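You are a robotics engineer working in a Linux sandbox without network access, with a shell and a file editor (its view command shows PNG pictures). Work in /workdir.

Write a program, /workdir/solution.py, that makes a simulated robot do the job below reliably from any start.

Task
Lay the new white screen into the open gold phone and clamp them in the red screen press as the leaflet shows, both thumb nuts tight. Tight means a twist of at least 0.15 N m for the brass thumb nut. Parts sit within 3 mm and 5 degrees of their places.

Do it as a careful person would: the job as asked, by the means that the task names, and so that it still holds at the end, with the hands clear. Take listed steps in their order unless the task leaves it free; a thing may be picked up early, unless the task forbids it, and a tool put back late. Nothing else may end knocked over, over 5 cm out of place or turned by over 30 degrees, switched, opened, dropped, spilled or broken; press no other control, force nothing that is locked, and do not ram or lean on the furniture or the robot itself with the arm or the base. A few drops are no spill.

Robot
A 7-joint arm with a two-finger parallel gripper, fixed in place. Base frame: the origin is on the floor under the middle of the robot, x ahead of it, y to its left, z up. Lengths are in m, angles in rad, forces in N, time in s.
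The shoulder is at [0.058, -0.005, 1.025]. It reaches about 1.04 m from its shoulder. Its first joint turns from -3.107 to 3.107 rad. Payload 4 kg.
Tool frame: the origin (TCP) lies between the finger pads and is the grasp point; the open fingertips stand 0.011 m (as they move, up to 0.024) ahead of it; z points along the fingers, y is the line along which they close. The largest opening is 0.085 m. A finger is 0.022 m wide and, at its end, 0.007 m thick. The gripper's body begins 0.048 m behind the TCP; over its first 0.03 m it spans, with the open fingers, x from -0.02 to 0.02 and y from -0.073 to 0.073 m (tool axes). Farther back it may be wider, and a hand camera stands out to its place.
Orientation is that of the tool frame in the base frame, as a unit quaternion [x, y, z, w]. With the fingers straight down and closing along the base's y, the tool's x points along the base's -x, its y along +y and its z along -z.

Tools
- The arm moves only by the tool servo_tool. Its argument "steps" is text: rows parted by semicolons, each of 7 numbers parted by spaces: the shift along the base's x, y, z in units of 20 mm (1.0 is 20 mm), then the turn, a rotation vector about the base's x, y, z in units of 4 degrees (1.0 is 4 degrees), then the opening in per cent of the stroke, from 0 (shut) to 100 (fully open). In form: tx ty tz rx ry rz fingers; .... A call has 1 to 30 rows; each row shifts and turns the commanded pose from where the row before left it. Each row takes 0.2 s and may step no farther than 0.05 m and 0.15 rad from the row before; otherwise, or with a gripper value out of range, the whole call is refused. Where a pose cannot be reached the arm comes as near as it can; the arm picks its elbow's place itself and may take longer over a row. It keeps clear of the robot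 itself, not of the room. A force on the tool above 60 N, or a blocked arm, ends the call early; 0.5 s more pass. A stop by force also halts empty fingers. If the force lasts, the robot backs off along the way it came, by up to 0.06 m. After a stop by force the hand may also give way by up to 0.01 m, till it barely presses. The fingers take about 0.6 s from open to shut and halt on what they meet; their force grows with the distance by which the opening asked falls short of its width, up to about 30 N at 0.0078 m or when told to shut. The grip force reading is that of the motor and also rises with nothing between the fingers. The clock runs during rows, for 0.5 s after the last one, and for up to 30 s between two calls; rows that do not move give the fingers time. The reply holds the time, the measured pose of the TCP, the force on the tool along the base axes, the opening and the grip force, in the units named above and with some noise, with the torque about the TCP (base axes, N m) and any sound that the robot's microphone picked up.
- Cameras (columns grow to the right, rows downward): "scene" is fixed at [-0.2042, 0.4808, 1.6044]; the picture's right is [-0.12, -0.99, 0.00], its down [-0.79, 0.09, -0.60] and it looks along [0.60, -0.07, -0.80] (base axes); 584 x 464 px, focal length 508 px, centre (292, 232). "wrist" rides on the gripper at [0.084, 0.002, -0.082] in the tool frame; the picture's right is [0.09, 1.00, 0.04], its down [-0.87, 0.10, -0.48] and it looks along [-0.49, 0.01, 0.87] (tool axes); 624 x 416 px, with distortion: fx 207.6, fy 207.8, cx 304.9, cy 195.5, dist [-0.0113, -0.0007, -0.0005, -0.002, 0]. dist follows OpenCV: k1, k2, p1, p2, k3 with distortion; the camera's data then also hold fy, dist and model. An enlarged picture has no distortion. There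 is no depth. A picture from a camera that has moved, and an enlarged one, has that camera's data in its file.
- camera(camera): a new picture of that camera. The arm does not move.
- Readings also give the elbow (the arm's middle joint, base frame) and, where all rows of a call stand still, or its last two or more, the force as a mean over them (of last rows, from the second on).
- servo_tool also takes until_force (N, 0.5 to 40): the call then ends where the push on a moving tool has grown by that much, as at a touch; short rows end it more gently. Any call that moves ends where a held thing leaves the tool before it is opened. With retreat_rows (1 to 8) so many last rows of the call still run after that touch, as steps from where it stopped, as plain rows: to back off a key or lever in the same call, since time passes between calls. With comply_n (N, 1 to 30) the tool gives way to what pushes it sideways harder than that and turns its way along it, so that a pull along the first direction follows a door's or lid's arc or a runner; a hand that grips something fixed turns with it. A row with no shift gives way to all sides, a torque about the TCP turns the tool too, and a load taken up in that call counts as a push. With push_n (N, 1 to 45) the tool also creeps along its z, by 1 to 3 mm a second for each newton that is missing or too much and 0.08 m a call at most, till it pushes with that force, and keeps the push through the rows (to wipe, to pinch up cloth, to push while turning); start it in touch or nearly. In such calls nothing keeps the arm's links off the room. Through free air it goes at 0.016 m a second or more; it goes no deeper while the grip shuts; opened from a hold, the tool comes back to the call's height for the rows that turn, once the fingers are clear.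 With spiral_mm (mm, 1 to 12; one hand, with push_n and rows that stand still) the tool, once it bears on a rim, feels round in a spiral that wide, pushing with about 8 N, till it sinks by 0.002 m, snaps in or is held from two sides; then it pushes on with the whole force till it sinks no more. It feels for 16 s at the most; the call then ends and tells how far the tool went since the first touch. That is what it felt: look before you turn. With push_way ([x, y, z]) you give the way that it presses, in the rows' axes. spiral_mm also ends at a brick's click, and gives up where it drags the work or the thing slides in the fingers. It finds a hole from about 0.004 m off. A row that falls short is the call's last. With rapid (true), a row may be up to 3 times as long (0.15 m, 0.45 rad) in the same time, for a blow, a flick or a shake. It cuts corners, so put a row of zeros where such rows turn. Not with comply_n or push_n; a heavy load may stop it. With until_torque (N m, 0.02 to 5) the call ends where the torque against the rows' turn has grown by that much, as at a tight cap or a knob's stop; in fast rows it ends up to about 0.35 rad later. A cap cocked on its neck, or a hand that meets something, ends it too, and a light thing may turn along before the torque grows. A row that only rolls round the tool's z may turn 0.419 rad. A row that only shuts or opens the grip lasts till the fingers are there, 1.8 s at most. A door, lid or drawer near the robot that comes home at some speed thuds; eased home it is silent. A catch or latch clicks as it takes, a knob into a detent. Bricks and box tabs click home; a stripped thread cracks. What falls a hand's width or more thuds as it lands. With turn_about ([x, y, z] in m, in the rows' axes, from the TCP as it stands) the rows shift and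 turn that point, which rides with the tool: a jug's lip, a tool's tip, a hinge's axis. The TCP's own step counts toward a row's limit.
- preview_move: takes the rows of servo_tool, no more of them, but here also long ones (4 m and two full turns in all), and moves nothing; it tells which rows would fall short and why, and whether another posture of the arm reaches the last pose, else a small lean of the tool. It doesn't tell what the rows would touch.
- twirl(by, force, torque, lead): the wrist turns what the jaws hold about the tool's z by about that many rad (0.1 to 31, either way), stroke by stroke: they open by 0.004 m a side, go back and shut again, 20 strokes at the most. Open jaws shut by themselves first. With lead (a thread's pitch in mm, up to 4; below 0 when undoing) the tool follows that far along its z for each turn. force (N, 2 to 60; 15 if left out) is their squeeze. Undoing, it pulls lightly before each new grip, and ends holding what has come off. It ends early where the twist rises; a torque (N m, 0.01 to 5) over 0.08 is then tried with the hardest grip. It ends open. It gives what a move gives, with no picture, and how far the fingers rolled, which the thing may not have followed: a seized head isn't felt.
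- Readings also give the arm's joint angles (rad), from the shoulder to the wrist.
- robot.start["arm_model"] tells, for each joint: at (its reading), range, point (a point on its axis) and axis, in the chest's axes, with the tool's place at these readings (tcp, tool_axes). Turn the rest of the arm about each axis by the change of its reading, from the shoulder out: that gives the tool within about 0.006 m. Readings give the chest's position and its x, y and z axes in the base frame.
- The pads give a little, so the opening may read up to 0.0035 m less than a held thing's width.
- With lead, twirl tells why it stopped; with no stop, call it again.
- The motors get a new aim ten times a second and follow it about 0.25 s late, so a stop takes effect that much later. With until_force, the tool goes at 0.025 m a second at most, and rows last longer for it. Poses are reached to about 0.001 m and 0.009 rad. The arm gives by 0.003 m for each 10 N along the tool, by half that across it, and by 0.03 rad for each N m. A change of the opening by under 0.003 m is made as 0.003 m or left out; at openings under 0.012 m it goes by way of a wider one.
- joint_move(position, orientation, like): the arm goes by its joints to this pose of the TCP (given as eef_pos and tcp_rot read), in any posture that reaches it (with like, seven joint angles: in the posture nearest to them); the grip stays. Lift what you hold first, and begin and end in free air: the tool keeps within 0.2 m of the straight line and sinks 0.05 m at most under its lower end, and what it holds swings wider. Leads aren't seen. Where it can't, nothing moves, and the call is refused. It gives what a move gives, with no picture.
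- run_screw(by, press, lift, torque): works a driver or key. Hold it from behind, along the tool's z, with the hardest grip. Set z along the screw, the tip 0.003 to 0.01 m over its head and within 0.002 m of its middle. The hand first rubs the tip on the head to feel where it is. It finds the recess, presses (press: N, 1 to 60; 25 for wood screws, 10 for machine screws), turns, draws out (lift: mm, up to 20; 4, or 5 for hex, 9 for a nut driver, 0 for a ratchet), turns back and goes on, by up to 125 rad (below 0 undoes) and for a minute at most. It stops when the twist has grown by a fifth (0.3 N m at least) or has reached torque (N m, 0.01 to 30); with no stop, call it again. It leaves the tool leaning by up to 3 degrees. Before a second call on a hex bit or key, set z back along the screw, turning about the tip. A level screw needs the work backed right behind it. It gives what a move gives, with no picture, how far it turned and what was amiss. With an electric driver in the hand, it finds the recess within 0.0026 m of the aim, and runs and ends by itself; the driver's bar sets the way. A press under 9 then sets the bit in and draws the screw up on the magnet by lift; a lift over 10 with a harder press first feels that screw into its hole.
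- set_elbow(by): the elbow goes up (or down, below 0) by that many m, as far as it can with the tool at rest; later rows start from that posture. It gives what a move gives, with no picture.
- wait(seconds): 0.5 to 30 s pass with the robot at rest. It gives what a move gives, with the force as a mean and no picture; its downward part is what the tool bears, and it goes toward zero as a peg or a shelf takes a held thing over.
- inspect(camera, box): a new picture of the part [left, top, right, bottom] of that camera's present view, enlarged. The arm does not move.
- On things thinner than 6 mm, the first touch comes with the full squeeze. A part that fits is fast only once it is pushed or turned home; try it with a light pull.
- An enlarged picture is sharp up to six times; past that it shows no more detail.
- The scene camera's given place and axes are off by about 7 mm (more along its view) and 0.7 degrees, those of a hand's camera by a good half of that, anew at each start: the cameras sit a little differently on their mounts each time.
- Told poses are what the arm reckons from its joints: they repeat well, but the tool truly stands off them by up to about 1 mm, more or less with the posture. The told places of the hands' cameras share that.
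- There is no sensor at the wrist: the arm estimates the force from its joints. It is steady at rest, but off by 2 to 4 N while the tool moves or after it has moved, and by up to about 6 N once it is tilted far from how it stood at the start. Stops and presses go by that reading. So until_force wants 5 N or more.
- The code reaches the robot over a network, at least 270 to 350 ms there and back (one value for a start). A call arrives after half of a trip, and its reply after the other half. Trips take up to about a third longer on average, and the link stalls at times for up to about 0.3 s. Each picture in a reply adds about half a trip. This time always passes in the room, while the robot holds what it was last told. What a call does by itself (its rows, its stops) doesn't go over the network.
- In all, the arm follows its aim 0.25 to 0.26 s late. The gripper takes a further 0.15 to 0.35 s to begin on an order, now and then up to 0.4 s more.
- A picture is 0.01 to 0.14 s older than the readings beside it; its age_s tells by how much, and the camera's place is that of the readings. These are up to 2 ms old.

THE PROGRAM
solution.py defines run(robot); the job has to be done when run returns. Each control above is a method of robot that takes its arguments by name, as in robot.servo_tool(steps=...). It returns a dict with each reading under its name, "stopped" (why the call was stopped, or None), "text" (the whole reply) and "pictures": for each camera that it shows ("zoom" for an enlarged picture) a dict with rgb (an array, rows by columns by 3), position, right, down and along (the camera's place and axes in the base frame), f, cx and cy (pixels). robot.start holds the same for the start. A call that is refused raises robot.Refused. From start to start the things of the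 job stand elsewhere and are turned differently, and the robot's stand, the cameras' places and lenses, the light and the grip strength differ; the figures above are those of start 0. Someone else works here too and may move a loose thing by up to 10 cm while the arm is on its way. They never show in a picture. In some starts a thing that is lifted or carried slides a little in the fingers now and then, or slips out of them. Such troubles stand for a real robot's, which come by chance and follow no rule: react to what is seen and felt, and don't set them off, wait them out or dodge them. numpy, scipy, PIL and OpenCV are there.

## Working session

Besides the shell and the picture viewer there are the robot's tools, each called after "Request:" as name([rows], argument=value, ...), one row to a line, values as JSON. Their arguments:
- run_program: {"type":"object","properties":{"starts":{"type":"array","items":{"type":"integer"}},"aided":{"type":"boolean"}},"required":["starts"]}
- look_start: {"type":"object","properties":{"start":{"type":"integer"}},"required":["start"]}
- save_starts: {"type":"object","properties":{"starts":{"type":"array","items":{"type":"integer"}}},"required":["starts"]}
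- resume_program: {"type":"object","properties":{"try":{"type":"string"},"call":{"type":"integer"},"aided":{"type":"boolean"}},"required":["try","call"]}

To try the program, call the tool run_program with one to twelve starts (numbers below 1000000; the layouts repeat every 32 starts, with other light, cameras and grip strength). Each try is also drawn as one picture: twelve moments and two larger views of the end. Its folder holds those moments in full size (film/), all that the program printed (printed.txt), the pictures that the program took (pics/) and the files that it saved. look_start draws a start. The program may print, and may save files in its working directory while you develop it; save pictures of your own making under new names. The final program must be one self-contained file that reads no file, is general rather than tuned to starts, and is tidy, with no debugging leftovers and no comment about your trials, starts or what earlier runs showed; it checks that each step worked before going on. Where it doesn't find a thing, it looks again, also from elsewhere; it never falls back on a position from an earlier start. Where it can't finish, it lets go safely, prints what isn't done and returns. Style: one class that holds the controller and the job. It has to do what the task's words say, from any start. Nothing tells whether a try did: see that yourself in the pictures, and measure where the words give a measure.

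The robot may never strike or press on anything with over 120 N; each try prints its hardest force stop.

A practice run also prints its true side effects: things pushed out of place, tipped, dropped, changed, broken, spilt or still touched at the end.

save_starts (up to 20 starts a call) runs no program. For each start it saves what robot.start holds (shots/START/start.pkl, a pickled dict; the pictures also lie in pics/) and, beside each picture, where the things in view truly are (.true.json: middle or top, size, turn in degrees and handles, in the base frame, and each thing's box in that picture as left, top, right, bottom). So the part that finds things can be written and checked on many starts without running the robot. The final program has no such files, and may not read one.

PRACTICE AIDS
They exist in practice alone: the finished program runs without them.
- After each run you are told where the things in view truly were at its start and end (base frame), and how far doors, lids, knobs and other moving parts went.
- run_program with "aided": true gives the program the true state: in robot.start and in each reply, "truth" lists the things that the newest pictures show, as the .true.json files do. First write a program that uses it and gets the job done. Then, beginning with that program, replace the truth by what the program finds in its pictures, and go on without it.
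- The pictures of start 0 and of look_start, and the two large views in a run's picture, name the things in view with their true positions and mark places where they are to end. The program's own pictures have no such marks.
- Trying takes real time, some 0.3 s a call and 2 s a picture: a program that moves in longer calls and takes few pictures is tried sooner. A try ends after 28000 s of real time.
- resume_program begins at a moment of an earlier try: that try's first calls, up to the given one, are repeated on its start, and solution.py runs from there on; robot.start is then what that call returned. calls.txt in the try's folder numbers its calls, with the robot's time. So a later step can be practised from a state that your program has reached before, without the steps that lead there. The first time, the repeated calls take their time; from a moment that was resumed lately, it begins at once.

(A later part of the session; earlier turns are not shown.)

Request:
run_program(starts=[4,9,1,2,3,6,8,12,14,22,28,31], aided=true)

```text
start 4: the program ran to its end; ended at 430 s after 250 calls; force stops 0; side effects: none; picture: runs/027_start4/film.png
truly, at the start (base frame, m): green silicone mould middle [0.359, 0.429, 0.787], turned 47.0 degrees; open gold phone middle [0.648, 0.153, 0.785], turned 53.0 degrees; new white screen middle [0.228, 0.554, 0.783], turned -109.0 degrees; blue foam pad middle [0.595, 0.198, 0.786], turned -126.0 degrees; silver pressure plate middle [0.297, 0.488, 0.785], turned -142.0 degrees; yellow cross bar middle [0.453, 0.264, 0.786], turned -30.0 degrees; white washer middle [0.724, 0.138, 0.785], turned 120.0 degrees; white washer middle [0.757, 0.107, 0.785], turned -55.0 degrees; brass thumb nut middle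 [0.674, 0.012, 0.779], turned -52.0 degrees; brass thumb nut middle [0.783, 0.191, 0.776], turned -85.0 degrees; long black board middle [0.474, 0.321, 0.776], turned -43.0 degrees; red screen press middle [0.494, 0.342, 0.81], turned -43.0 degrees
truly, at the end (base frame, m): green silicone mould middle [0.494, 0.342, 0.793], turned -43.0 degrees; open gold phone middle [0.494, 0.342, 0.798], turned -43.0 degrees; blue foam pad middle [0.495, 0.343, 0.806], turned 136.0 degrees; silver pressure plate middle [0.495, 0.342, 0.813], turned 136.0 degrees; yellow cross bar middle [0.493, 0.342, 0.82], turned -43.0 degrees; white washer middle [0.55, 0.289, 0.825], turned 132.0 degrees; white washer middle [0.436, 0.395, 0.827], turned -34.0 degrees; brass thumb nut middle [0.437, 0.395, 0.842], turned -81.0 degrees; brass thumb nut middle [0.55, 0.289, 0.842], turned -88.0 degrees; red screen press middle [0.494, 0.342, 0.81], turned -43.0 degrees; long black board middle [0.474, 0.321, 0.776], turned -43.0 degrees; leaflet middle [0.578, 0.483, 0.902], turned -43.0 degrees; screen cloth middle [0.825, 0.297, 0.77], its own corners [[0.718, 0.292, 0.77], [0.828, 0.194, 0.77], [0.929, 0.301, 0.77], [0.819, 0.399, 0.77]], 100% lying open; water bottle middle [0.928, 0.218, 0.855], turned -21.0 degrees; UV curing lamp middle [0.822, 0.57, 0.82], turned -44.0 degrees
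truly, parts that move: ultrasonic bath start key slides from 0 (shut) to 1 (open) mm: -0 at the start, -0 to -0 on the way, -0 at the end; UV lamp start key slides from 0 (shut) to 1 (open) mm: -0 at the start, -0 to -0 on the way, -0 at the end; warming plate switch turns from -14 (shut) to 14 (open) degrees: -14 at the start, -14 to -14 on the way, -14 at the end; warming plate dial turns from 0 (shut) to 180 (open) degrees: 86.1 at the start, 86.1 to 86.1 on the way, 86.1 at the end; ultrasonic bath lid turns from 0 (shut) to 105 (open) degrees: -0 at the start, -0 to -0 on the way, -0 at the end
Done: all parts are in the press and both nuts are tight.

start 9: the program ran to its end; ended at 523 s after 285 calls; force stops 0; side effects: none; picture: runs/027_start9/film.png
truly, at the start (base frame, m): green silicone mould middle [0.233, 0.488, 0.783], turned 51.0 degrees; open gold phone middle [0.564, 0.219, 0.782], turned 78.0 degrees; new white screen middle [0.094, 0.6, 0.78], turned 38.0 degrees; blue foam pad middle [0.176, 0.555, 0.783], turned -124.0 degrees; silver pressure plate middle [0.481, 0.286, 0.781], turned 66.0 degrees; yellow cross bar middle [0.319, 0.342, 0.783], turned -39.0 degrees; white washer middle [0.623, 0.218, 0.781], turned 135.0 degrees; white washer middle [0.655, 0.192, 0.781], turned -29.0 degrees; brass thumb nut middle [0.707, 0.212, 0.777], turned -157.0 degrees; brass thumb nut middle [0.262, 0.322, 0.774], turned -99.0 degrees
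truly, at the end (base frame, m): green silicone mould middle [0.375, 0.41, 0.792], turned 140.0 degrees; open gold phone middle [0.375, 0.41, 0.797], turned -40.0 degrees; blue foam pad middle [0.375, 0.411, 0.806], turned -39.0 degrees; silver pressure plate middle [0.374, 0.411, 0.813], turned 141.0 degrees; yellow cross bar middle [0.375, 0.41, 0.821], turned -40.0 degrees; white washer middle [0.442, 0.354, 0.827], turned 134.0 degrees; white washer middle [0.307, 0.466, 0.827], turned -23.0 degrees; brass thumb nut middle [0.442, 0.354, 0.845], turned -93.0 degrees; brass thumb nut middle [0.307, 0.466, 0.845], turned -113.0 degrees; red screen press middle [0.374, 0.41, 0.811], turned -39.0 degrees; leaflet middle [0.449, 0.556, 0.899], turned -39.0 degrees; long black board middle [0.356, 0.387, 0.772], turned -39.0 degrees; screen cloth middle [0.708, 0.388, 0.767], its own corners [[0.601, 0.375, 0.767], [0.718, 0.285, 0.767], [0.811, 0.398, 0.767], [0.695, 0.489, 0.767]], 100% lying open; UV curing lamp middle [0.711, 0.669, 0.815], turned -31.0 degrees
truly, parts that move: UV lamp start key slides from 0 (shut) to 1 (open) mm: -0 at the start, -0 to -0 on the way, -0 at the end; UV lamp drawer slides from 0 (shut) to 153 (open) mm: 0 at the start, 0 to 0 on the way, 0 at the end; warming plate switch turns from -14 (shut) to 14 (open) degrees: -14 at the start, -14 to -14 on the way, -14 at the end; ultrasonic bath start key slides from 0 (shut) to 1 (open) mm: -0 at the start, -0 to -0 on the way, -0 at the end; warming plate dial turns from 0 (shut) to 180 (open) degrees: 142.3 at the start, 142.3 to 142.3 on the way, 142.3 at the end; ultrasonic bath lid turns from 0 (shut) to 105 (open) degrees: -0 at the start, -0 to -0 on the way, -0 at the end
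Trouble in laying the right thumb nut: it cannot be made out in the fingers.
Trouble in laying the right thumb nut: it cannot be made out in the fingers.
Done: all parts are in the press and both nuts are tight.

start 1: the program ran to its end; ended at 388 s after 238 calls; force stops 0; side effects: none; picture: runs/027_start1/film.png
truly, at the start (base frame, m): green silicone mould middle [0.308, 0.571, 0.781], turned 46.0 degrees; open gold phone middle [0.582, 0.31, 0.779], turned 68.0 degrees; new white screen middle [0.19, 0.69, 0.777], turned 69.0 degrees; blue foam pad middle [0.527, 0.376, 0.78], turned 60.0 degrees; silver pressure plate middle [0.252, 0.628, 0.779], turned 61.0 degrees; yellow cross bar middle [0.373, 0.425, 0.78], turned -44.0 degrees; white washer middle [0.65, 0.294, 0.778], turned 148.0 degrees; white washer middle [0.68, 0.261, 0.778], turned 150.0 degrees; brass thumb nut middle [0.591, 0.212, 0.776], turned 75.0 degrees; brass thumb nut middle [0.719, 0.283, 0.776], turned 141.0 degrees; water bottle cap middle [0.816, 0.297, 0.93], turned -62.0 degrees; water bottle middle [0.816, 0.297, 0.849], turned -62.0 degrees
truly, at the end (base frame, m): green silicone mould middle [0.435, 0.487, 0.787], turned 136.0 degrees; open gold phone middle [0.436, 0.487, 0.791], turned -44.0 degrees; blue foam pad middle [0.433, 0.49, 0.799], turned 136.0 degrees; silver pressure plate middle [0.435, 0.488, 0.805], turned 136.0 degrees; yellow cross bar middle [0.435, 0.488, 0.812], turned -44.0 degrees; white washer middle [0.38, 0.541, 0.818], turned 161.0 degrees; white washer middle [0.49, 0.434, 0.818], turned 150.0 degrees; brass thumb nut middle [0.38, 0.541, 0.834], turned 91.0 degrees; brass thumb nut middle [0.49, 0.434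, 0.834], turned 29.0 degrees; red screen press middle [0.435, 0.488, 0.804], turned -44.0 degrees; long black board middle [0.414, 0.467, 0.77], turned -44.0 degrees; leaflet middle [0.522, 0.627, 0.896], turned -44.0 degrees; screen cloth middle [0.765, 0.436, 0.764], its own corners [[0.658, 0.433, 0.764], [0.765, 0.332, 0.764], [0.869, 0.437, 0.764], [0.761, 0.538, 0.764]], 100% lying open; water bottle cap middle [0.816, 0.297, 0.93], turned -62.0 degrees; water bottle middle [0.816, 0.297, 0.849], turned -62.0 degrees; UV curing lamp middle [0.776, 0.714, 0.815], turned -44.0 degrees
truly, parts that move: UV lamp start key slides from 0 (shut) to 1 (open) mm: -0 at the start, -0 to -0 on the way, -0 at the end; UV lamp drawer slides from 0 (shut) to 163 (open) mm: 0 at the start, 0 to 0 on the way, 0 at the end; ultrasonic bath start key slides from 0 (shut) to 1 (open) mm: -0 at the start, -0 to -0 on the way, -0 at the end; ultrasonic bath lid turns from 0 (shut) to 105 (open) degrees: -0 at the start, -0 to -0 on the way, -0 at the end; warming plate dial turns from 0 (shut) to 180 (open) degrees: 172.8 at the start, 172.8 to 172.8 on the way, 172.8 at the end; warming plate switch turns from -14 (shut) to 14 (open) degrees: -14 at the start, -14 to -14 on the way, -14 at the end
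Done: all parts are in the press and both nuts are tight.

start 2: the program ran to its end; ended at 682 s after 363 calls; force stops 0; side effects: none; picture: runs/027_start2/film.png
truly, at the start (base frame, m): green silicone mould middle [0.267, 0.47, 0.787], turned 50.0 degrees; open gold phone middle [0.557, 0.215, 0.786], turned 42.0 degrees; new white screen middle [0.132, 0.58, 0.784], turned 56.0 degrees; blue foam pad middle [0.178, 0.51, 0.786], turned -124.0 degrees; silver pressure plate middle [0.503, 0.276, 0.785], turned -135.0 degrees; yellow cross bar middle [0.348, 0.329, 0.786], turned -40.0 degrees; white washer middle [0.633, 0.215, 0.785], turned 155.0 degrees; white washer middle [0.67, 0.184, 0.785], turned -42.0 degrees; brass thumb nut middle [0.422, 0.207, 0.777], turned -152.0 degrees; brass thumb nut middle [0.578, 0.078, 0.777], turned 158.0 degrees
truly, at the end (base frame, m): green silicone mould middle [0.402, 0.395, 0.795], turned -40.0 degrees; open gold phone middle [0.402, 0.395, 0.8], turned -40.0 degrees; blue foam pad middle [0.402, 0.397, 0.809], turned -39.0 degrees; silver pressure plate middle [0.404, 0.395, 0.816], turned 140.0 degrees; yellow cross bar middle [0.402, 0.395, 0.824], turned -39.0 degrees; white washer middle [0.468, 0.34, 0.83], turned 160.0 degrees; white washer middle [0.336, 0.449, 0.83], turned -15.0 degrees; brass thumb nut middle [0.468, 0.341, 0.847], turned -175.0 degrees; brass thumb nut middle [0.336, 0.45, 0.847], turned -175.0 degrees; red screen press middle [0.402, 0.396, 0.814], turned -40.0 degrees; leaflet middle [0.478, 0.542, 0.902], turned -40.0 degrees; long black board middle [0.384, 0.373, 0.776], turned -40.0 degrees; UV lamp start key middle [0.718, 0.52, 0.851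], slid to -0.0 (shut 0.0, open 0.001); screen cloth middle [0.736, 0.372, 0.771], its own corners [[0.629, 0.36, 0.771], [0.745, 0.269, 0.771], [0.839, 0.382, 0.771], [0.723, 0.473, 0.771]], 100% lying open; UV lamp drawer middle [0.713, 0.622, 0.789], slid to 0.0 (shut 0.0, open 0.164); water bottle middle [0.877, 0.311, 0.856], turned 5.0 degrees
truly, parts that move: UV lamp start key slides from 0 (shut) to 1 (open) mm: -0 at the start, -0 to -0 on the way, -0 at the end; UV lamp drawer slides from 0 (shut) to 164 (open) mm: 0 at the start, 0 to 0 on the way, 0 at the end; ultrasonic bath lid turns from 0 (shut) to 105 (open) degrees: -0 at the start, -0 to -0 on the way, -0 at the end; ultrasonic bath start key slides from 0 (shut) to 1 (open) mm: -0 at the start, -0 to -0 on the way, -0 at the end; warming plate dial turns from 0 (shut) to 180 (open) degrees: 133.5 at the start, 133.5 to 133.5 on the way, 133.5 at the end; warming plate switch turns from -14 (shut) to 14 (open) degrees: -14 at the start, -14 to -14 on the way, -14 at the end
Trouble in laying the silicone mould: it does not go down into its place.
Trouble in laying the silicone mould: the arm was stopped: stopped in row 9: the arm was blocked (arm near the robot's body); the commanded pose is now the measured one.
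Trouble in laying the silicone mould: it does not go down into its place.
Done: all parts are in the press and both nuts are tight.

start 3: the program ran to its end; ended at 571 s after 300 calls; force stops 0; side effects: none; picture: runs/027_start3/film.png
truly, at the start (base frame, m): green silicone mould middle [0.453, 0.441, 0.77], turned 41.0 degrees; open gold phone middle [0.406, 0.504, 0.769], turned -133.0 degrees; new white screen middle [0.34, 0.568, 0.767], turned 51.0 degrees; blue foam pad middle [0.64, 0.201, 0.769], turned -129.0 degrees; silver pressure plate middle [0.713, 0.142, 0.768], turned -142.0 degrees; yellow cross bar middle [0.519, 0.274, 0.769], turned 127.0 degrees; white washer middle [0.784, 0.118, 0.768], turned 140.0 degrees; white washer middle [0.816, 0.088, 0.768], turned -66.0 degrees; brass thumb nut middle [0.683, 0.028, 0.76], turned 73.0 degrees; brass thumb nut middle [0.57, 0.15, 0.76], turned 156.0 degrees
truly, at the end (base frame, m): green silicone mould middle [0.579, 0.342, 0.778], turned -49.0 degrees; open gold phone middle [0.579, 0.342, 0.783], turned -49.0 degrees; new white screen middle [0.579, 0.342, 0.786], turned 131.0 degrees; blue foam pad middle [0.577, 0.344, 0.791], turned -49.0 degrees; silver pressure plate middle [0.579, 0.342, 0.798], turned 131.0 degrees; yellow cross bar middle [0.578, 0.342, 0.806], turned 131.0 degrees; white washer middle [0.522, 0.404, 0.812], turned 151.0 degrees; white washer middle [0.633, 0.279, 0.812], turned -56.0 degrees; brass thumb nut middle [0.633, 0.279, 0.829], turned 78.0 degrees; brass thumb nut middle [0.523, 0.405, 0.829], turned 176.0 degrees; red screen press middle [0.578, 0.342, 0.797], turned -49.0 degrees; long black board middle [0.557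, 0.323, 0.759], turned -49.0 degrees; leaflet middle [0.676, 0.474, 0.886], turned -49.0 degrees; screen cloth middle [0.904, 0.265, 0.754], its own corners [[0.796, 0.27, 0.754], [0.896, 0.162, 0.754], [1.007, 0.259, 0.754], [0.907, 0.367, 0.754]], 100% lying open; UV curing lamp middle [0.935, 0.542, 0.804], turned -49.0 degrees
truly, parts that move: UV lamp drawer slides from 0 (shut) to 159 (open) mm: 0 at the start, 0 to 0 on the way, 0 at the end; warming plate switch turns from -14 (shut) to 14 (open) degrees: -14 at the start, -14 to -14 on the way, -14 at the end; ultrasonic bath lid turns from 0 (shut) to 105 (open) degrees: -0 at the start, -0 to -0 on the way, -0 at the end; ultrasonic bath start key slides from 0 (shut) to 1 (open) mm: -0 at the start, -0 to -0 on the way, -0 at the end; UV lamp start key slides from 0 (shut) to 1 (open) mm: -0 at the start, -0 to -0 on the way, -0 at the end; warming plate dial turns from 0 (shut) to 180 (open) degrees: 120.2 at the start, 120.2 to 120.2 on the way, 120.2 at the end
Trouble in laying the pressure plate: it slipped from the fingers.
Trouble in laying the pressure plate: it slipped from the fingers.
Done: all parts are in the press and both nuts are tight.

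start 6: the program ran to its end; ended at 455 s after 269 calls; force stops 0; side effects: none; picture: runs/027_start6/film.png
truly, at the start (base frame, m): green silicone mould middle [0.469, 0.418, 0.775], turned 39.0 degrees; open gold phone middle [0.698, 0.098, 0.774], turned 41.0 degrees; new white screen middle [0.364, 0.548, 0.772], turned -132.0 degrees; blue foam pad middle [0.649, 0.176, 0.775], turned -149.0 degrees; silver pressure plate middle [0.412, 0.487, 0.774], turned -130.0 degrees; yellow cross bar middle [0.521, 0.263, 0.775], turned -58.0 degrees; white washer middle [0.782, 0.095, 0.773], turned 103.0 degrees; white washer middle [0.812, 0.057, 0.773], turned 147.0 degrees; brass thumb nut middle [0.614, 0.076, 0.765], turned -133.0 degrees; brass thumb nut middle [0.827, 0.002, 0.765], turned 18.0 degrees; long black board middle [0.566, 0.3, 0.764], turned -51.0 degrees; red screen press middle [0.588, 0.318, 0.802], turned -51.0 degrees; leaflet middle [0.69, 0.447, 0.89], turned -51.0 degrees
truly, at the end (base frame, m): green silicone mould middle [0.587, 0.317, 0.783], turned -51.0 degrees; open gold phone middle [0.587, 0.317, 0.788], turned -51.0 degrees; blue foam pad middle [0.589, 0.316, 0.797], turned 129.0 degrees; silver pressure plate middle [0.588, 0.319, 0.804], turned -51.0 degrees; yellow cross bar middle [0.588, 0.318, 0.811], turned -51.0 degrees; white washer middle [0.642, 0.252, 0.818], turned 112.0 degrees; white washer middle [0.534, 0.383, 0.818], turned 147.0 degrees; brass thumb nut middle [0.534, 0.384, 0.835], turned -126.0 degrees; brass thumb nut middle [0.642, 0.251, 0.835], turned 24.0 degrees; red screen press middle [0.588, 0.318, 0.802], turned -51.0 degrees; long black board middle [0.566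, 0.3, 0.764], turned -51.0 degrees; leaflet middle [0.69, 0.447, 0.89], turned -51.0 degrees; UV lamp start key middle [0.915, 0.384, 0.838], slid to -0.0 (shut 0.0, open 0.001); screen cloth middle [0.911, 0.23, 0.758], its own corners [[0.804, 0.239, 0.758], [0.9, 0.127, 0.758], [1.014, 0.22, 0.758], [0.918, 0.332, 0.758]], 100% lying open; water bottle cap middle [1.01, 0.137, 0.925], turned -27.0 degrees; water bottle middle [1.01, 0.137, 0.843], turned -27.0 degrees
truly, parts that move: UV lamp start key slides from 0 (shut) to 1 (open) mm: -0 at the start, -0 to -0 on the way, -0 at the end; UV lamp drawer slides from 0 (shut) to 162 (open) mm: 0 at the start, 0 to 0 on the way, 0 at the end; ultrasonic bath lid turns from 0 (shut) to 105 (open) degrees: -0 at the start, -0 to -0 on the way, -0 at the end; ultrasonic bath start key slides from 0 (shut) to 1 (open) mm: -0 at the start, -0 to -0 on the way, -0 at the end; warming plate dial turns from 0 (shut) to 180 (open) degrees: 168.7 at the start, 168.7 to 168.7 on the way, 168.7 at the end
Trouble in laying the new screen: it slipped from the fingers.
Done: all parts are in the press and both nuts are tight.

start 8: the program ran to its end; ended at 430 s after 253 calls; force stops 0; side effects: none; picture: runs/027_start8/film.png
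truly, at the start (base frame, m): green silicone mould middle [0.322, 0.542, 0.781], turned 51.0 degrees; open gold phone middle [0.626, 0.295, 0.78], turned -140.0 degrees; new white screen middle [0.189, 0.655, 0.778], turned 52.0 degrees; blue foam pad middle [0.235, 0.583, 0.78], turned 64.0 degrees; silver pressure plate middle [0.56, 0.346, 0.779], turned 33.0 degrees; yellow cross bar middle [0.404, 0.401, 0.78], turned -39.0 degrees; white washer middle [0.696, 0.285, 0.779], turned -49.0 degrees; white washer middle [0.729, 0.259, 0.779], turned 156.0 degrees; brass thumb nut middle [0.82, 0.237, 0.771], turned 19.0 degrees; brass thumb nut middle [0.508, 0.251, 0.771], turned 151.0 degrees
truly, at the end (base frame, m): green silicone mould middle [0.459, 0.468, 0.788], turned -39.0 degrees; open gold phone middle [0.459, 0.467, 0.792], turned -39.0 degrees; new white screen middle [0.459, 0.468, 0.795], turned 141.0 degrees; blue foam pad middle [0.459, 0.469, 0.8], turned 140.0 degrees; silver pressure plate middle [0.458, 0.468, 0.807], turned -40.0 degrees; yellow cross bar middle [0.458, 0.468, 0.814], turned -39.0 degrees; white washer middle [0.518, 0.418, 0.82], turned -43.0 degrees; white washer middle [0.399, 0.517, 0.82], turned 162.0 degrees; brass thumb nut middle [0.519, 0.418, 0.837], turned 6.0 degrees; brass thumb nut middle [0.398, 0.518, 0.837], turned 156.0 degrees; red screen press middle [0.459, 0.468, 0.805], turned -39.0 degrees; long black board middle [0.441, 0.446, 0.77], turned -39.0 degrees; leaflet middle [0.533, 0.615, 0.897], turned -39.0 degrees; screen cloth middle [0.793, 0.446, 0.765], its own corners [[0.686, 0.434, 0.765], [0.802, 0.343, 0.765], [0.895, 0.457, 0.765], [0.779, 0.548, 0.765]], 100% lying open; water bottle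 cap middle [0.879, 0.359, 0.931], turned -73.0 degrees; water bottle middle [0.879, 0.359, 0.85], turned -73.0 degrees
truly, parts that move: UV lamp drawer slides from 0 (shut) to 160 (open) mm: 0 at the start, 0 to 0 on the way, 0 at the end; warming plate switch turns from -14 (shut) to 14 (open) degrees: -14 at the start, -14 to -14 on the way, -14 at the end; ultrasonic bath lid turns from 0 (shut) to 105 (open) degrees: -0 at the start, -0 to -0 on the way, -0 at the end; UV lamp start key slides from 0 (shut) to 1 (open) mm: -0 at the start, -0 to -0 on the way, -0 at the end; ultrasonic bath start key slides from 0 (shut) to 1 (open) mm: -0 at the start, -0 to -0 on the way, -0 at the end
Done: all parts are in the press and both nuts are tight.

start 12: the program ran to its end; ended at 636 s after 331 calls; force stops 0; side effects: none; picture: runs/027_start12/film.png
truly, at the start (base frame, m): green silicone mould middle [0.297, 0.638, 0.788], turned 47.0 degrees; open gold phone middle [0.52, 0.411, 0.786], turned -129.0 degrees; new white screen middle [0.169, 0.754, 0.784], turned -139.0 degrees; blue foam pad middle [0.235, 0.708, 0.787], turned 37.0 degrees; silver pressure plate middle [0.589, 0.365, 0.786], turned -136.0 degrees; yellow cross bar middle [0.37, 0.489, 0.787], turned -43.0 degrees; white washer middle [0.656, 0.35, 0.785], turned -53.0 degrees; white washer middle [0.689, 0.322, 0.785], turned 137.0 degrees; brass thumb nut middle [0.572, 0.272, 0.783], turned -46.0 degrees; brass thumb nut middle [0.676, 0.189, 0.777], turned 6.0 degrees
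truly, at the end (base frame, m): green silicone mould middle [0.43, 0.551, 0.795], turned 137.0 degrees; open gold phone middle [0.43, 0.551, 0.8], turned -43.0 degrees; new white screen middle [0.43, 0.551, 0.803], turned -43.0 degrees; blue foam pad middle [0.429, 0.554, 0.809], turned 137.0 degrees; silver pressure plate middle [0.43, 0.553, 0.816], turned -43.0 degrees; yellow cross bar middle [0.43, 0.552, 0.823], turned -43.0 degrees; white washer middle [0.491, 0.494, 0.83], turned -51.0 degrees; white washer middle [0.368, 0.61, 0.83], turned -161.0 degrees; brass thumb nut middle [0.492, 0.494, 0.848], turned -19.0 degrees; brass thumb nut middle [0.367, 0.61, 0.848], turned 28.0 degrees; red screen press middle [0.43, 0.552, 0.814], turned -43.0 degrees; leaflet middle [0.515, 0.693, 0.902], turned -43.0 degrees; long black board middle [0.41, 0.531, 0.776], turned -43.0 degrees; UV lamp start key middle [0.753, 0.646, 0.849], slid to -0.0 (shut 0.0, open 0.001); screen cloth middle [0.762, 0.507, 0.771], its own corners [[0.654, 0.502, 0.771], [0.764, 0.404, 0.771], [0.865, 0.511, 0.771], [0.755, 0.609, 0.771]], 100% lying open; water bottle cap middle [0.843, 0.377, 0.937], turned -74.0 degrees
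truly, parts that move: UV lamp start key slides from 0 (shut) to 1 (open) mm: -0 at the start, -0 to -0 on the way, -0 at the end; UV lamp drawer slides from 0 (shut) to 160 (open) mm: 0 at the start, 0 to 0 on the way, 0 at the end; ultrasonic bath lid turns from 0 (shut) to 105 (open) degrees: -0 at the start, -0 to -0 on the way, -0 at the end; ultrasonic bath start key slides from 0 (shut) to 1 (open) mm: -0 at the start, -0 to -0 on the way, -0 at the end; warming plate switch turns from -14 (shut) to 14 (open) degrees: -14 at the start, -14 to -14 on the way, -14 at the end; warming plate dial turns from 0 (shut) to 180 (open) degrees: 97.3 at the start, 97.3 to 97.3 on the way, 97.3 at the end
Trouble in laying the new screen: it slipped from the fingers.
Trouble in laying the new screen: it slipped from the fingers.
Done: all parts are in the press and both nuts are tight.

start 14: the program ran to its end; ended at 665 s after 268 calls; force stops 0; side effects: none; picture: runs/027_start14/film.png
truly, at the start (base frame, m): green silicone mould middle [0.603, 0.262, 0.786], turned 6.0 degrees; open gold phone middle [0.632, -0.059, 0.785], turned -176.0 degrees; new white screen middle [0.579, 0.436, 0.782], turned 173.0 degrees; blue foam pad middle [0.662, -0.14, 0.785], turned -177.0 degrees; silver pressure plate middle [0.596, 0.349, 0.784], turned -177.0 degrees; yellow cross bar middle [0.564, 0.099, 0.785], turned -84.0 degrees; white washer middle [0.693, -0.198, 0.783], turned 101.0 degrees; white washer middle [0.698, -0.238, 0.783], turned 112.0 degrees; brass thumb nut middle [0.789, -0.279, 0.775], turned -35.0 degrees; brass thumb nut middle [0.59, -0.211, 0.781], turned 25.0 degrees; long black board middle [0.62, 0.105, 0.774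], turned -84.0 degrees
truly, at the end (base frame, m): green silicone mould middle [0.648, 0.108, 0.794], turned 96.0 degrees; open gold phone middle [0.648, 0.108, 0.799], turned -84.0 degrees; new white screen middle [0.587, 0.094, 0.792], turned 99.0 degrees; blue foam pad middle [0.662, -0.14, 0.785], turned -177.0 degrees; silver pressure plate middle [0.596, 0.348, 0.784], turned -177.0 degrees; yellow cross bar middle [0.564, 0.099, 0.785], turned -83.0 degrees; white washer middle [0.693, -0.198, 0.783], turned 101.0 degrees; white washer middle [0.698, -0.238, 0.783], turned 112.0 degrees; brass thumb nut middle [0.789, -0.279, 0.775], turned -35.0 degrees; brass thumb nut middle [0.59, -0.211, 0.781], turned 25.0 degrees; red screen press middle [0.648, 0.108, 0.813], turned -84.0 degrees; long black board middle [0.62, 0.105, 0.774], turned -84.0 degrees; leaflet middle [0.805, 0.161, 0.901], turned -84.0 degrees; UV lamp start key middle [0.951, -0.001, 0.845], slid to -0.0 (shut 0.0, open 0.001); screen cloth middle [0.873, -0.14, 0.769], its own corners [[0.788, -0.075, 0.769], [0.808, -0.221, 0.769], [0.954, -0.204, 0.769], [0.934, -0.058, 0.769]], 100% lying open
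truly, parts that move: UV lamp start key slides from 0 (shut) to 1 (open) mm: -0 at the start, -0 to -0 on the way, -0 at the end; UV lamp drawer slides from 0 (shut) to 154 (open) mm: 0 at the start, 0 to 0 on the way, 0 at the end; ultrasonic bath lid turns from 0 (shut) to 105 (open) degrees: -0 at the start, -0 to -0 on the way, -0 at the end; ultrasonic bath start key slides from 0 (shut) to 1 (open) mm: -0 at the start, -0 to -0 on the way, -0 at the end; warming plate switch turns from -14 (shut) to 14 (open) degrees: -14 at the start, -14 to -14 on the way, -14 at the end; warming plate dial turns from 0 (shut) to 180 (open) degrees: 132.4 at the start, 132.4 to 132.4 on the way, 132.4 at the end
Trouble in laying the gold phone: it could not be measured.
Trouble in laying the gold phone: the silicone mould under it has to be looked at again.
Trouble in laying the new screen: it slipped from the fingers.
Trouble in laying the new screen: it slipped from the fingers.
Trouble in laying the new screen: it slipped from the fingers.
Trouble in laying the new screen: it slipped from the fingers.
Trouble in laying the new screen: the fingers do not get round it.
Trouble in laying the new screen: the fingers do not get round it.
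Not done: laying the new screen, laying the foam pad, laying the pressure plate, laying the cross bar, laying the left washer, laying the right washer, laying the left thumb nut, laying the right thumb nut, tightening the thumb nuts.

start 22: the program ran to its end; ended at 729 s after 373 calls; force stops 0; side effects: none; picture: runs/027_start22/film.png
truly, at the start (base frame, m): green silicone mould middle [0.274, 0.476, 0.786], turned 51.0 degrees; open gold phone middle [0.21, 0.536, 0.785], turned -111.0 degrees; new white screen middle [0.139, 0.581, 0.783], turned 67.0 degrees; blue foam pad middle [0.511, 0.296, 0.786], turned 64.0 degrees; silver pressure plate middle [0.582, 0.227, 0.785], turned -137.0 degrees; yellow cross bar middle [0.379, 0.319, 0.786], turned 133.0 degrees; white washer middle [0.655, 0.212, 0.784], turned -45.0 degrees; white washer middle [0.689, 0.184, 0.784], turned -47.0 degrees; brass thumb nut middle [0.741, 0.246, 0.776], turned 103.0 degrees; brass thumb nut middle [0.792, 0.211, 0.776], turned -68.0 degrees; long black board middle [0.395, 0.377, 0.776], turned -39.0 degrees; red screen press middle [0.413, 0.399, 0.81], turned -39.0 degrees
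truly, at the end (base frame, m): green silicone mould middle [0.414, 0.399, 0.793], turned -39.0 degrees; open gold phone middle [0.414, 0.398, 0.797], turned -39.0 degrees; new white screen middle [0.414, 0.399, 0.8], turned 141.0 degrees; blue foam pad middle [0.413, 0.4, 0.805], turned 141.0 degrees; silver pressure plate middle [0.414, 0.4, 0.811], turned 141.0 degrees; yellow cross bar middle [0.413, 0.399, 0.818], turned 141.0 degrees; white washer middle [0.472, 0.35, 0.824], turned -26.0 degrees; white washer middle [0.354, 0.447, 0.824], turned -44.0 degrees; brass thumb nut middle [0.472, 0.35, 0.841], turned 96.0 degrees; brass thumb nut middle [0.354, 0.447, 0.841], turned -54.0 degrees; red screen press middle [0.413, 0.399, 0.81], turned -39.0 degrees; long black board middle [0.395, 0.377, 0.776], turned -39.0 degrees; leaflet middle [0.488, 0.546, 0.902], turned -39.0 degrees; screen cloth middle [0.747, 0.377, 0.77], its own corners [[0.641, 0.364, 0.77], [0.757, 0.274, 0.77], [0.85, 0.387, 0.77], [0.734, 0.478, 0.77]], 100% lying open; water bottle cap middle [0.862, 0.301, 0.936], turned -35.0 degrees; water bottle middle [0.862, 0.301, 0.855], turned -35.0 degrees
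truly, parts that move: warming plate switch turns from -14 (shut) to 14 (open) degrees: -14 at the start, -14 to -14 on the way, -14 at the end; UV lamp start key slides from 0 (shut) to 1 (open) mm: -0 at the start, -0 to -0 on the way, -0 at the end; warming plate dial turns from 0 (shut) to 180 (open) degrees: 50.2 at the start, 50.2 to 50.2 on the way, 50.2 at the end; ultrasonic bath lid turns from 0 (shut) to 105 (open) degrees: -0 at the start, -0 to -0 on the way, -0 at the end
Trouble in laying the silicone mould: it does not go down into its place.
Trouble in laying the silicone mould: it slipped from the fingers.
Trouble in laying the pressure plate: it slipped from the fingers.
Done: all parts are in the press and both nuts are tight.

start 28: the program ran to its end; ended at 416 s after 242 calls; force stops 0; side effects: none; picture: runs/027_start28/film.png
truly, at the start (base frame, m): green silicone mould middle [0.383, 0.585, 0.781], turned 39.0 degrees; open gold phone middle [0.621, 0.288, 0.78], turned -149.0 degrees; new white screen middle [0.274, 0.71, 0.778], turned -161.0 degrees; blue foam pad middle [0.568, 0.371, 0.78], turned -151.0 degrees; silver pressure plate middle [0.325, 0.65, 0.78], turned -163.0 degrees; yellow cross bar middle [0.421, 0.436, 0.781], turned 146.0 degrees; white washer middle [0.689, 0.268, 0.779], turned 154.0 degrees; white washer middle [0.716, 0.237, 0.779], turned 149.0 degrees; brass thumb nut middle [0.702, 0.137, 0.771], turned -56.0 degrees; brass thumb nut middle [0.601, 0.154, 0.771], turned 163.0 degrees; long black board middle [0.476, 0.47, 0.77], turned -51.0 degrees; red screen press middle [0.499, 0.488, 0.805], turned -51.0 degrees
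truly, at the end (base frame, m): green silicone mould middle [0.499, 0.488, 0.788], turned 129.0 degrees; open gold phone middle [0.499, 0.487, 0.792], turned -51.0 degrees; blue foam pad middle [0.498, 0.488, 0.8], turned 129.0 degrees; silver pressure plate middle [0.499, 0.489, 0.807], turned 129.0 degrees; yellow cross bar middle [0.498, 0.489, 0.814], turned 130.0 degrees; white washer middle [0.549, 0.428, 0.82], turned 162.0 degrees; white washer middle [0.449, 0.548, 0.82], turned -150.0 degrees; brass thumb nut middle [0.548, 0.427, 0.836], turned -36.0 degrees; brass thumb nut middle [0.449, 0.549, 0.836], turned 173.0 degrees; red screen press middle [0.499, 0.488, 0.805], turned -51.0 degrees; leaflet middle [0.601, 0.617, 0.897], turned -51.0 degrees; long black board middle [0.476, 0.47, 0.77], turned -51.0 degrees; UV lamp start key middle [0.826, 0.554, 0.845], slid to -0.0 (shut 0.0, open 0.001); screen cloth middle [0.822, 0.4, 0.765], its own corners [[0.714, 0.409, 0.765], [0.81, 0.297, 0.765], [0.925, 0.39, 0.765], [0.829, 0.502, 0.765]], 100% lying open; water bottle cap middle [0.939, 0.326, 0.931], turned -37.0 degrees; UV lamp drawer middle [0.837, 0.654, 0.784], slid to 0.0 (shut 0.0, open 0.163)
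truly, parts that move: UV lamp start key slides from 0 (shut) to 1 (open) mm: -0 at the start, -0 to -0 on the way, -0 at the end; UV lamp drawer slides from 0 (shut) to 163 (open) mm: 0 at the start, 0 to 0 on the way, 0 at the end; ultrasonic bath lid turns from 0 (shut) to 105 (open) degrees: -0 at the start, -0 to -0 on the way, -0 at the end; ultrasonic bath start key slides from 0 (shut) to 1 (open) mm: -0 at the start, -0 to -0 on the way, -0 at the end; warming plate switch turns from -14 (shut) to 14 (open) degrees: -14 at the start, -14 to -14 on the way, -14 at the end; warming plate dial turns from 0 (shut) to 180 (open) degrees: 28.4 at the start, 28.4 to 28.4 on the way, 28.4 at the end
Done: all parts are in the press and both nuts are tight.

start 31: the program ran to its end; ended at 415 s after 243 calls; force stops 0; side effects: none; picture: runs/027_start31/film.png
truly, at the start (base frame, m): green silicone mould middle [0.39, 0.402, 0.786], turned 39.0 degrees; open gold phone middle [0.576, 0.153, 0.785], turned -134.0 degrees; new white screen middle [0.284, 0.534, 0.782], turned 41.0 degrees; blue foam pad middle [0.335, 0.47, 0.785], turned 30.0 degrees; silver pressure plate middle [0.636, 0.092, 0.784], turned 56.0 degrees; yellow cross bar middle [0.444, 0.247, 0.785], turned -51.0 degrees; white washer middle [0.704, 0.071, 0.784], turned 145.0 degrees; white washer middle [0.735, 0.035, 0.784], turned 99.0 degrees; brass thumb nut middle [0.398, 0.227, 0.776], turned 174.0 degrees; brass thumb nut middle [0.695, -0.01, 0.781], turned 28.0 degrees; long black board middle [0.487, 0.282, 0.775], turned -51.0 degrees; red screen press middle [0.508, 0.3, 0.812], turned -51.0 degrees
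truly, at the end (base frame, m): green silicone mould middle [0.509, 0.299, 0.794], turned -51.0 degrees; open gold phone middle [0.509, 0.299, 0.798], turned -51.0 degrees; blue foam pad middle [0.51, 0.299, 0.807], turned -51.0 degrees; silver pressure plate middle [0.51, 0.301, 0.814], turned 129.0 degrees; yellow cross bar middle [0.509, 0.299, 0.821], turned -51.0 degrees; white washer middle [0.455, 0.365, 0.828], turned -175.0 degrees; white washer middle [0.562, 0.234, 0.828], turned 114.0 degrees; brass thumb nut middle [0.561, 0.234, 0.844], turned 174.0 degrees; brass thumb nut middle [0.455, 0.365, 0.844], turned 56.0 degrees; red screen press middle [0.508, 0.3, 0.812], turned -51.0 degrees; leaflet middle [0.612, 0.429, 0.901], turned -51.0 degrees; long black board middle [0.487, 0.282, 0.775], turned -51.0 degrees; screen cloth middle [0.832, 0.21, 0.769], its own corners [[0.724, 0.22, 0.769], [0.82, 0.108, 0.769], [0.934, 0.2, 0.769], [0.839, 0.313, 0.769]], 100% lying open; water bottle cap middle [0.945, 0.113, 0.936], turned -36.0 degrees; water bottle middle [0.945, 0.113, 0.854], turned -36.0 degrees; UV curing lamp middle [0.875, 0.486, 0.821], turned -51.0 degrees
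truly, parts that move: ultrasonic bath start key slides from 0 (shut) to 1 (open) mm: -0 at the start, -0 to -0 on the way, -0 at the end; UV lamp start key slides from 0 (shut) to 1 (open) mm: -0 at the start, -0 to -0 on the way, -0 at the end; warming plate switch turns from -14 (shut) to 14 (open) degrees: -14 at the start, -14 to -14 on the way, -14 at the end; warming plate dial turns from 0 (shut) to 180 (open) degrees: 159.3 at the start, 159.3 to 159.3 on the way, 159.3 at the end
Done: all parts are in the press and both nuts are tight.
```

```bash
cd /workdir; ls; ls dev runs | head -100; wc -l dev/p*.py; cat dev/build.sh
```

```text
dev
pics
runs
shots
solution.py
start0
v
dev:
ba.py
base.py
build.sh
cal.pkl
ed.py
mont.py
p1_geo.py
p2_parts.py
p3_vision.py
p4_job.py
p9_debug.py
press.pkl
rel.py
show.py
t1.py
t2.py
t3.py
t4.py
t5.py
tr.py
util.py
x0.py
x1.py
x2.py

runs:
002_start1
004_start0
005_start0
006_start13
006_start16
006_start24
006_start4
006_start5
006_start9
007_start0
008_start0
009_start0
010_start0
011_start0
012_start0
013_start0
014_start0
015_start0
016_start0
017_start0
018_start0
019_start0
020_start0
021_start0
022_start13
022_start14
022_start17
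022_start22
023_start17
024_start17
026_start13
026_start17
026_start4
026_start9
027_start1
027_start12
027_start14
027_start2
027_start22
027_start28
027_start3
027_start31
027_start4
027_start6
027_start8
027_start9
   79 dev/p1_geo.py
  157 dev/p2_parts.py
  201 dev/p3_vision.py
  654 dev/p4_job.py
   65 dev/p9_debug.py
 1156 total
#!/bin/bash
cd /workdir; cat dev/p1_geo.py dev/p2_parts.py dev/p3_vision.py dev/p4_job.py > solution.py
[ "$1" = final ] || cat dev/p9_debug.py $@ >> solution.py
python3 -c "import solution"; rm -rf __pycache__
```

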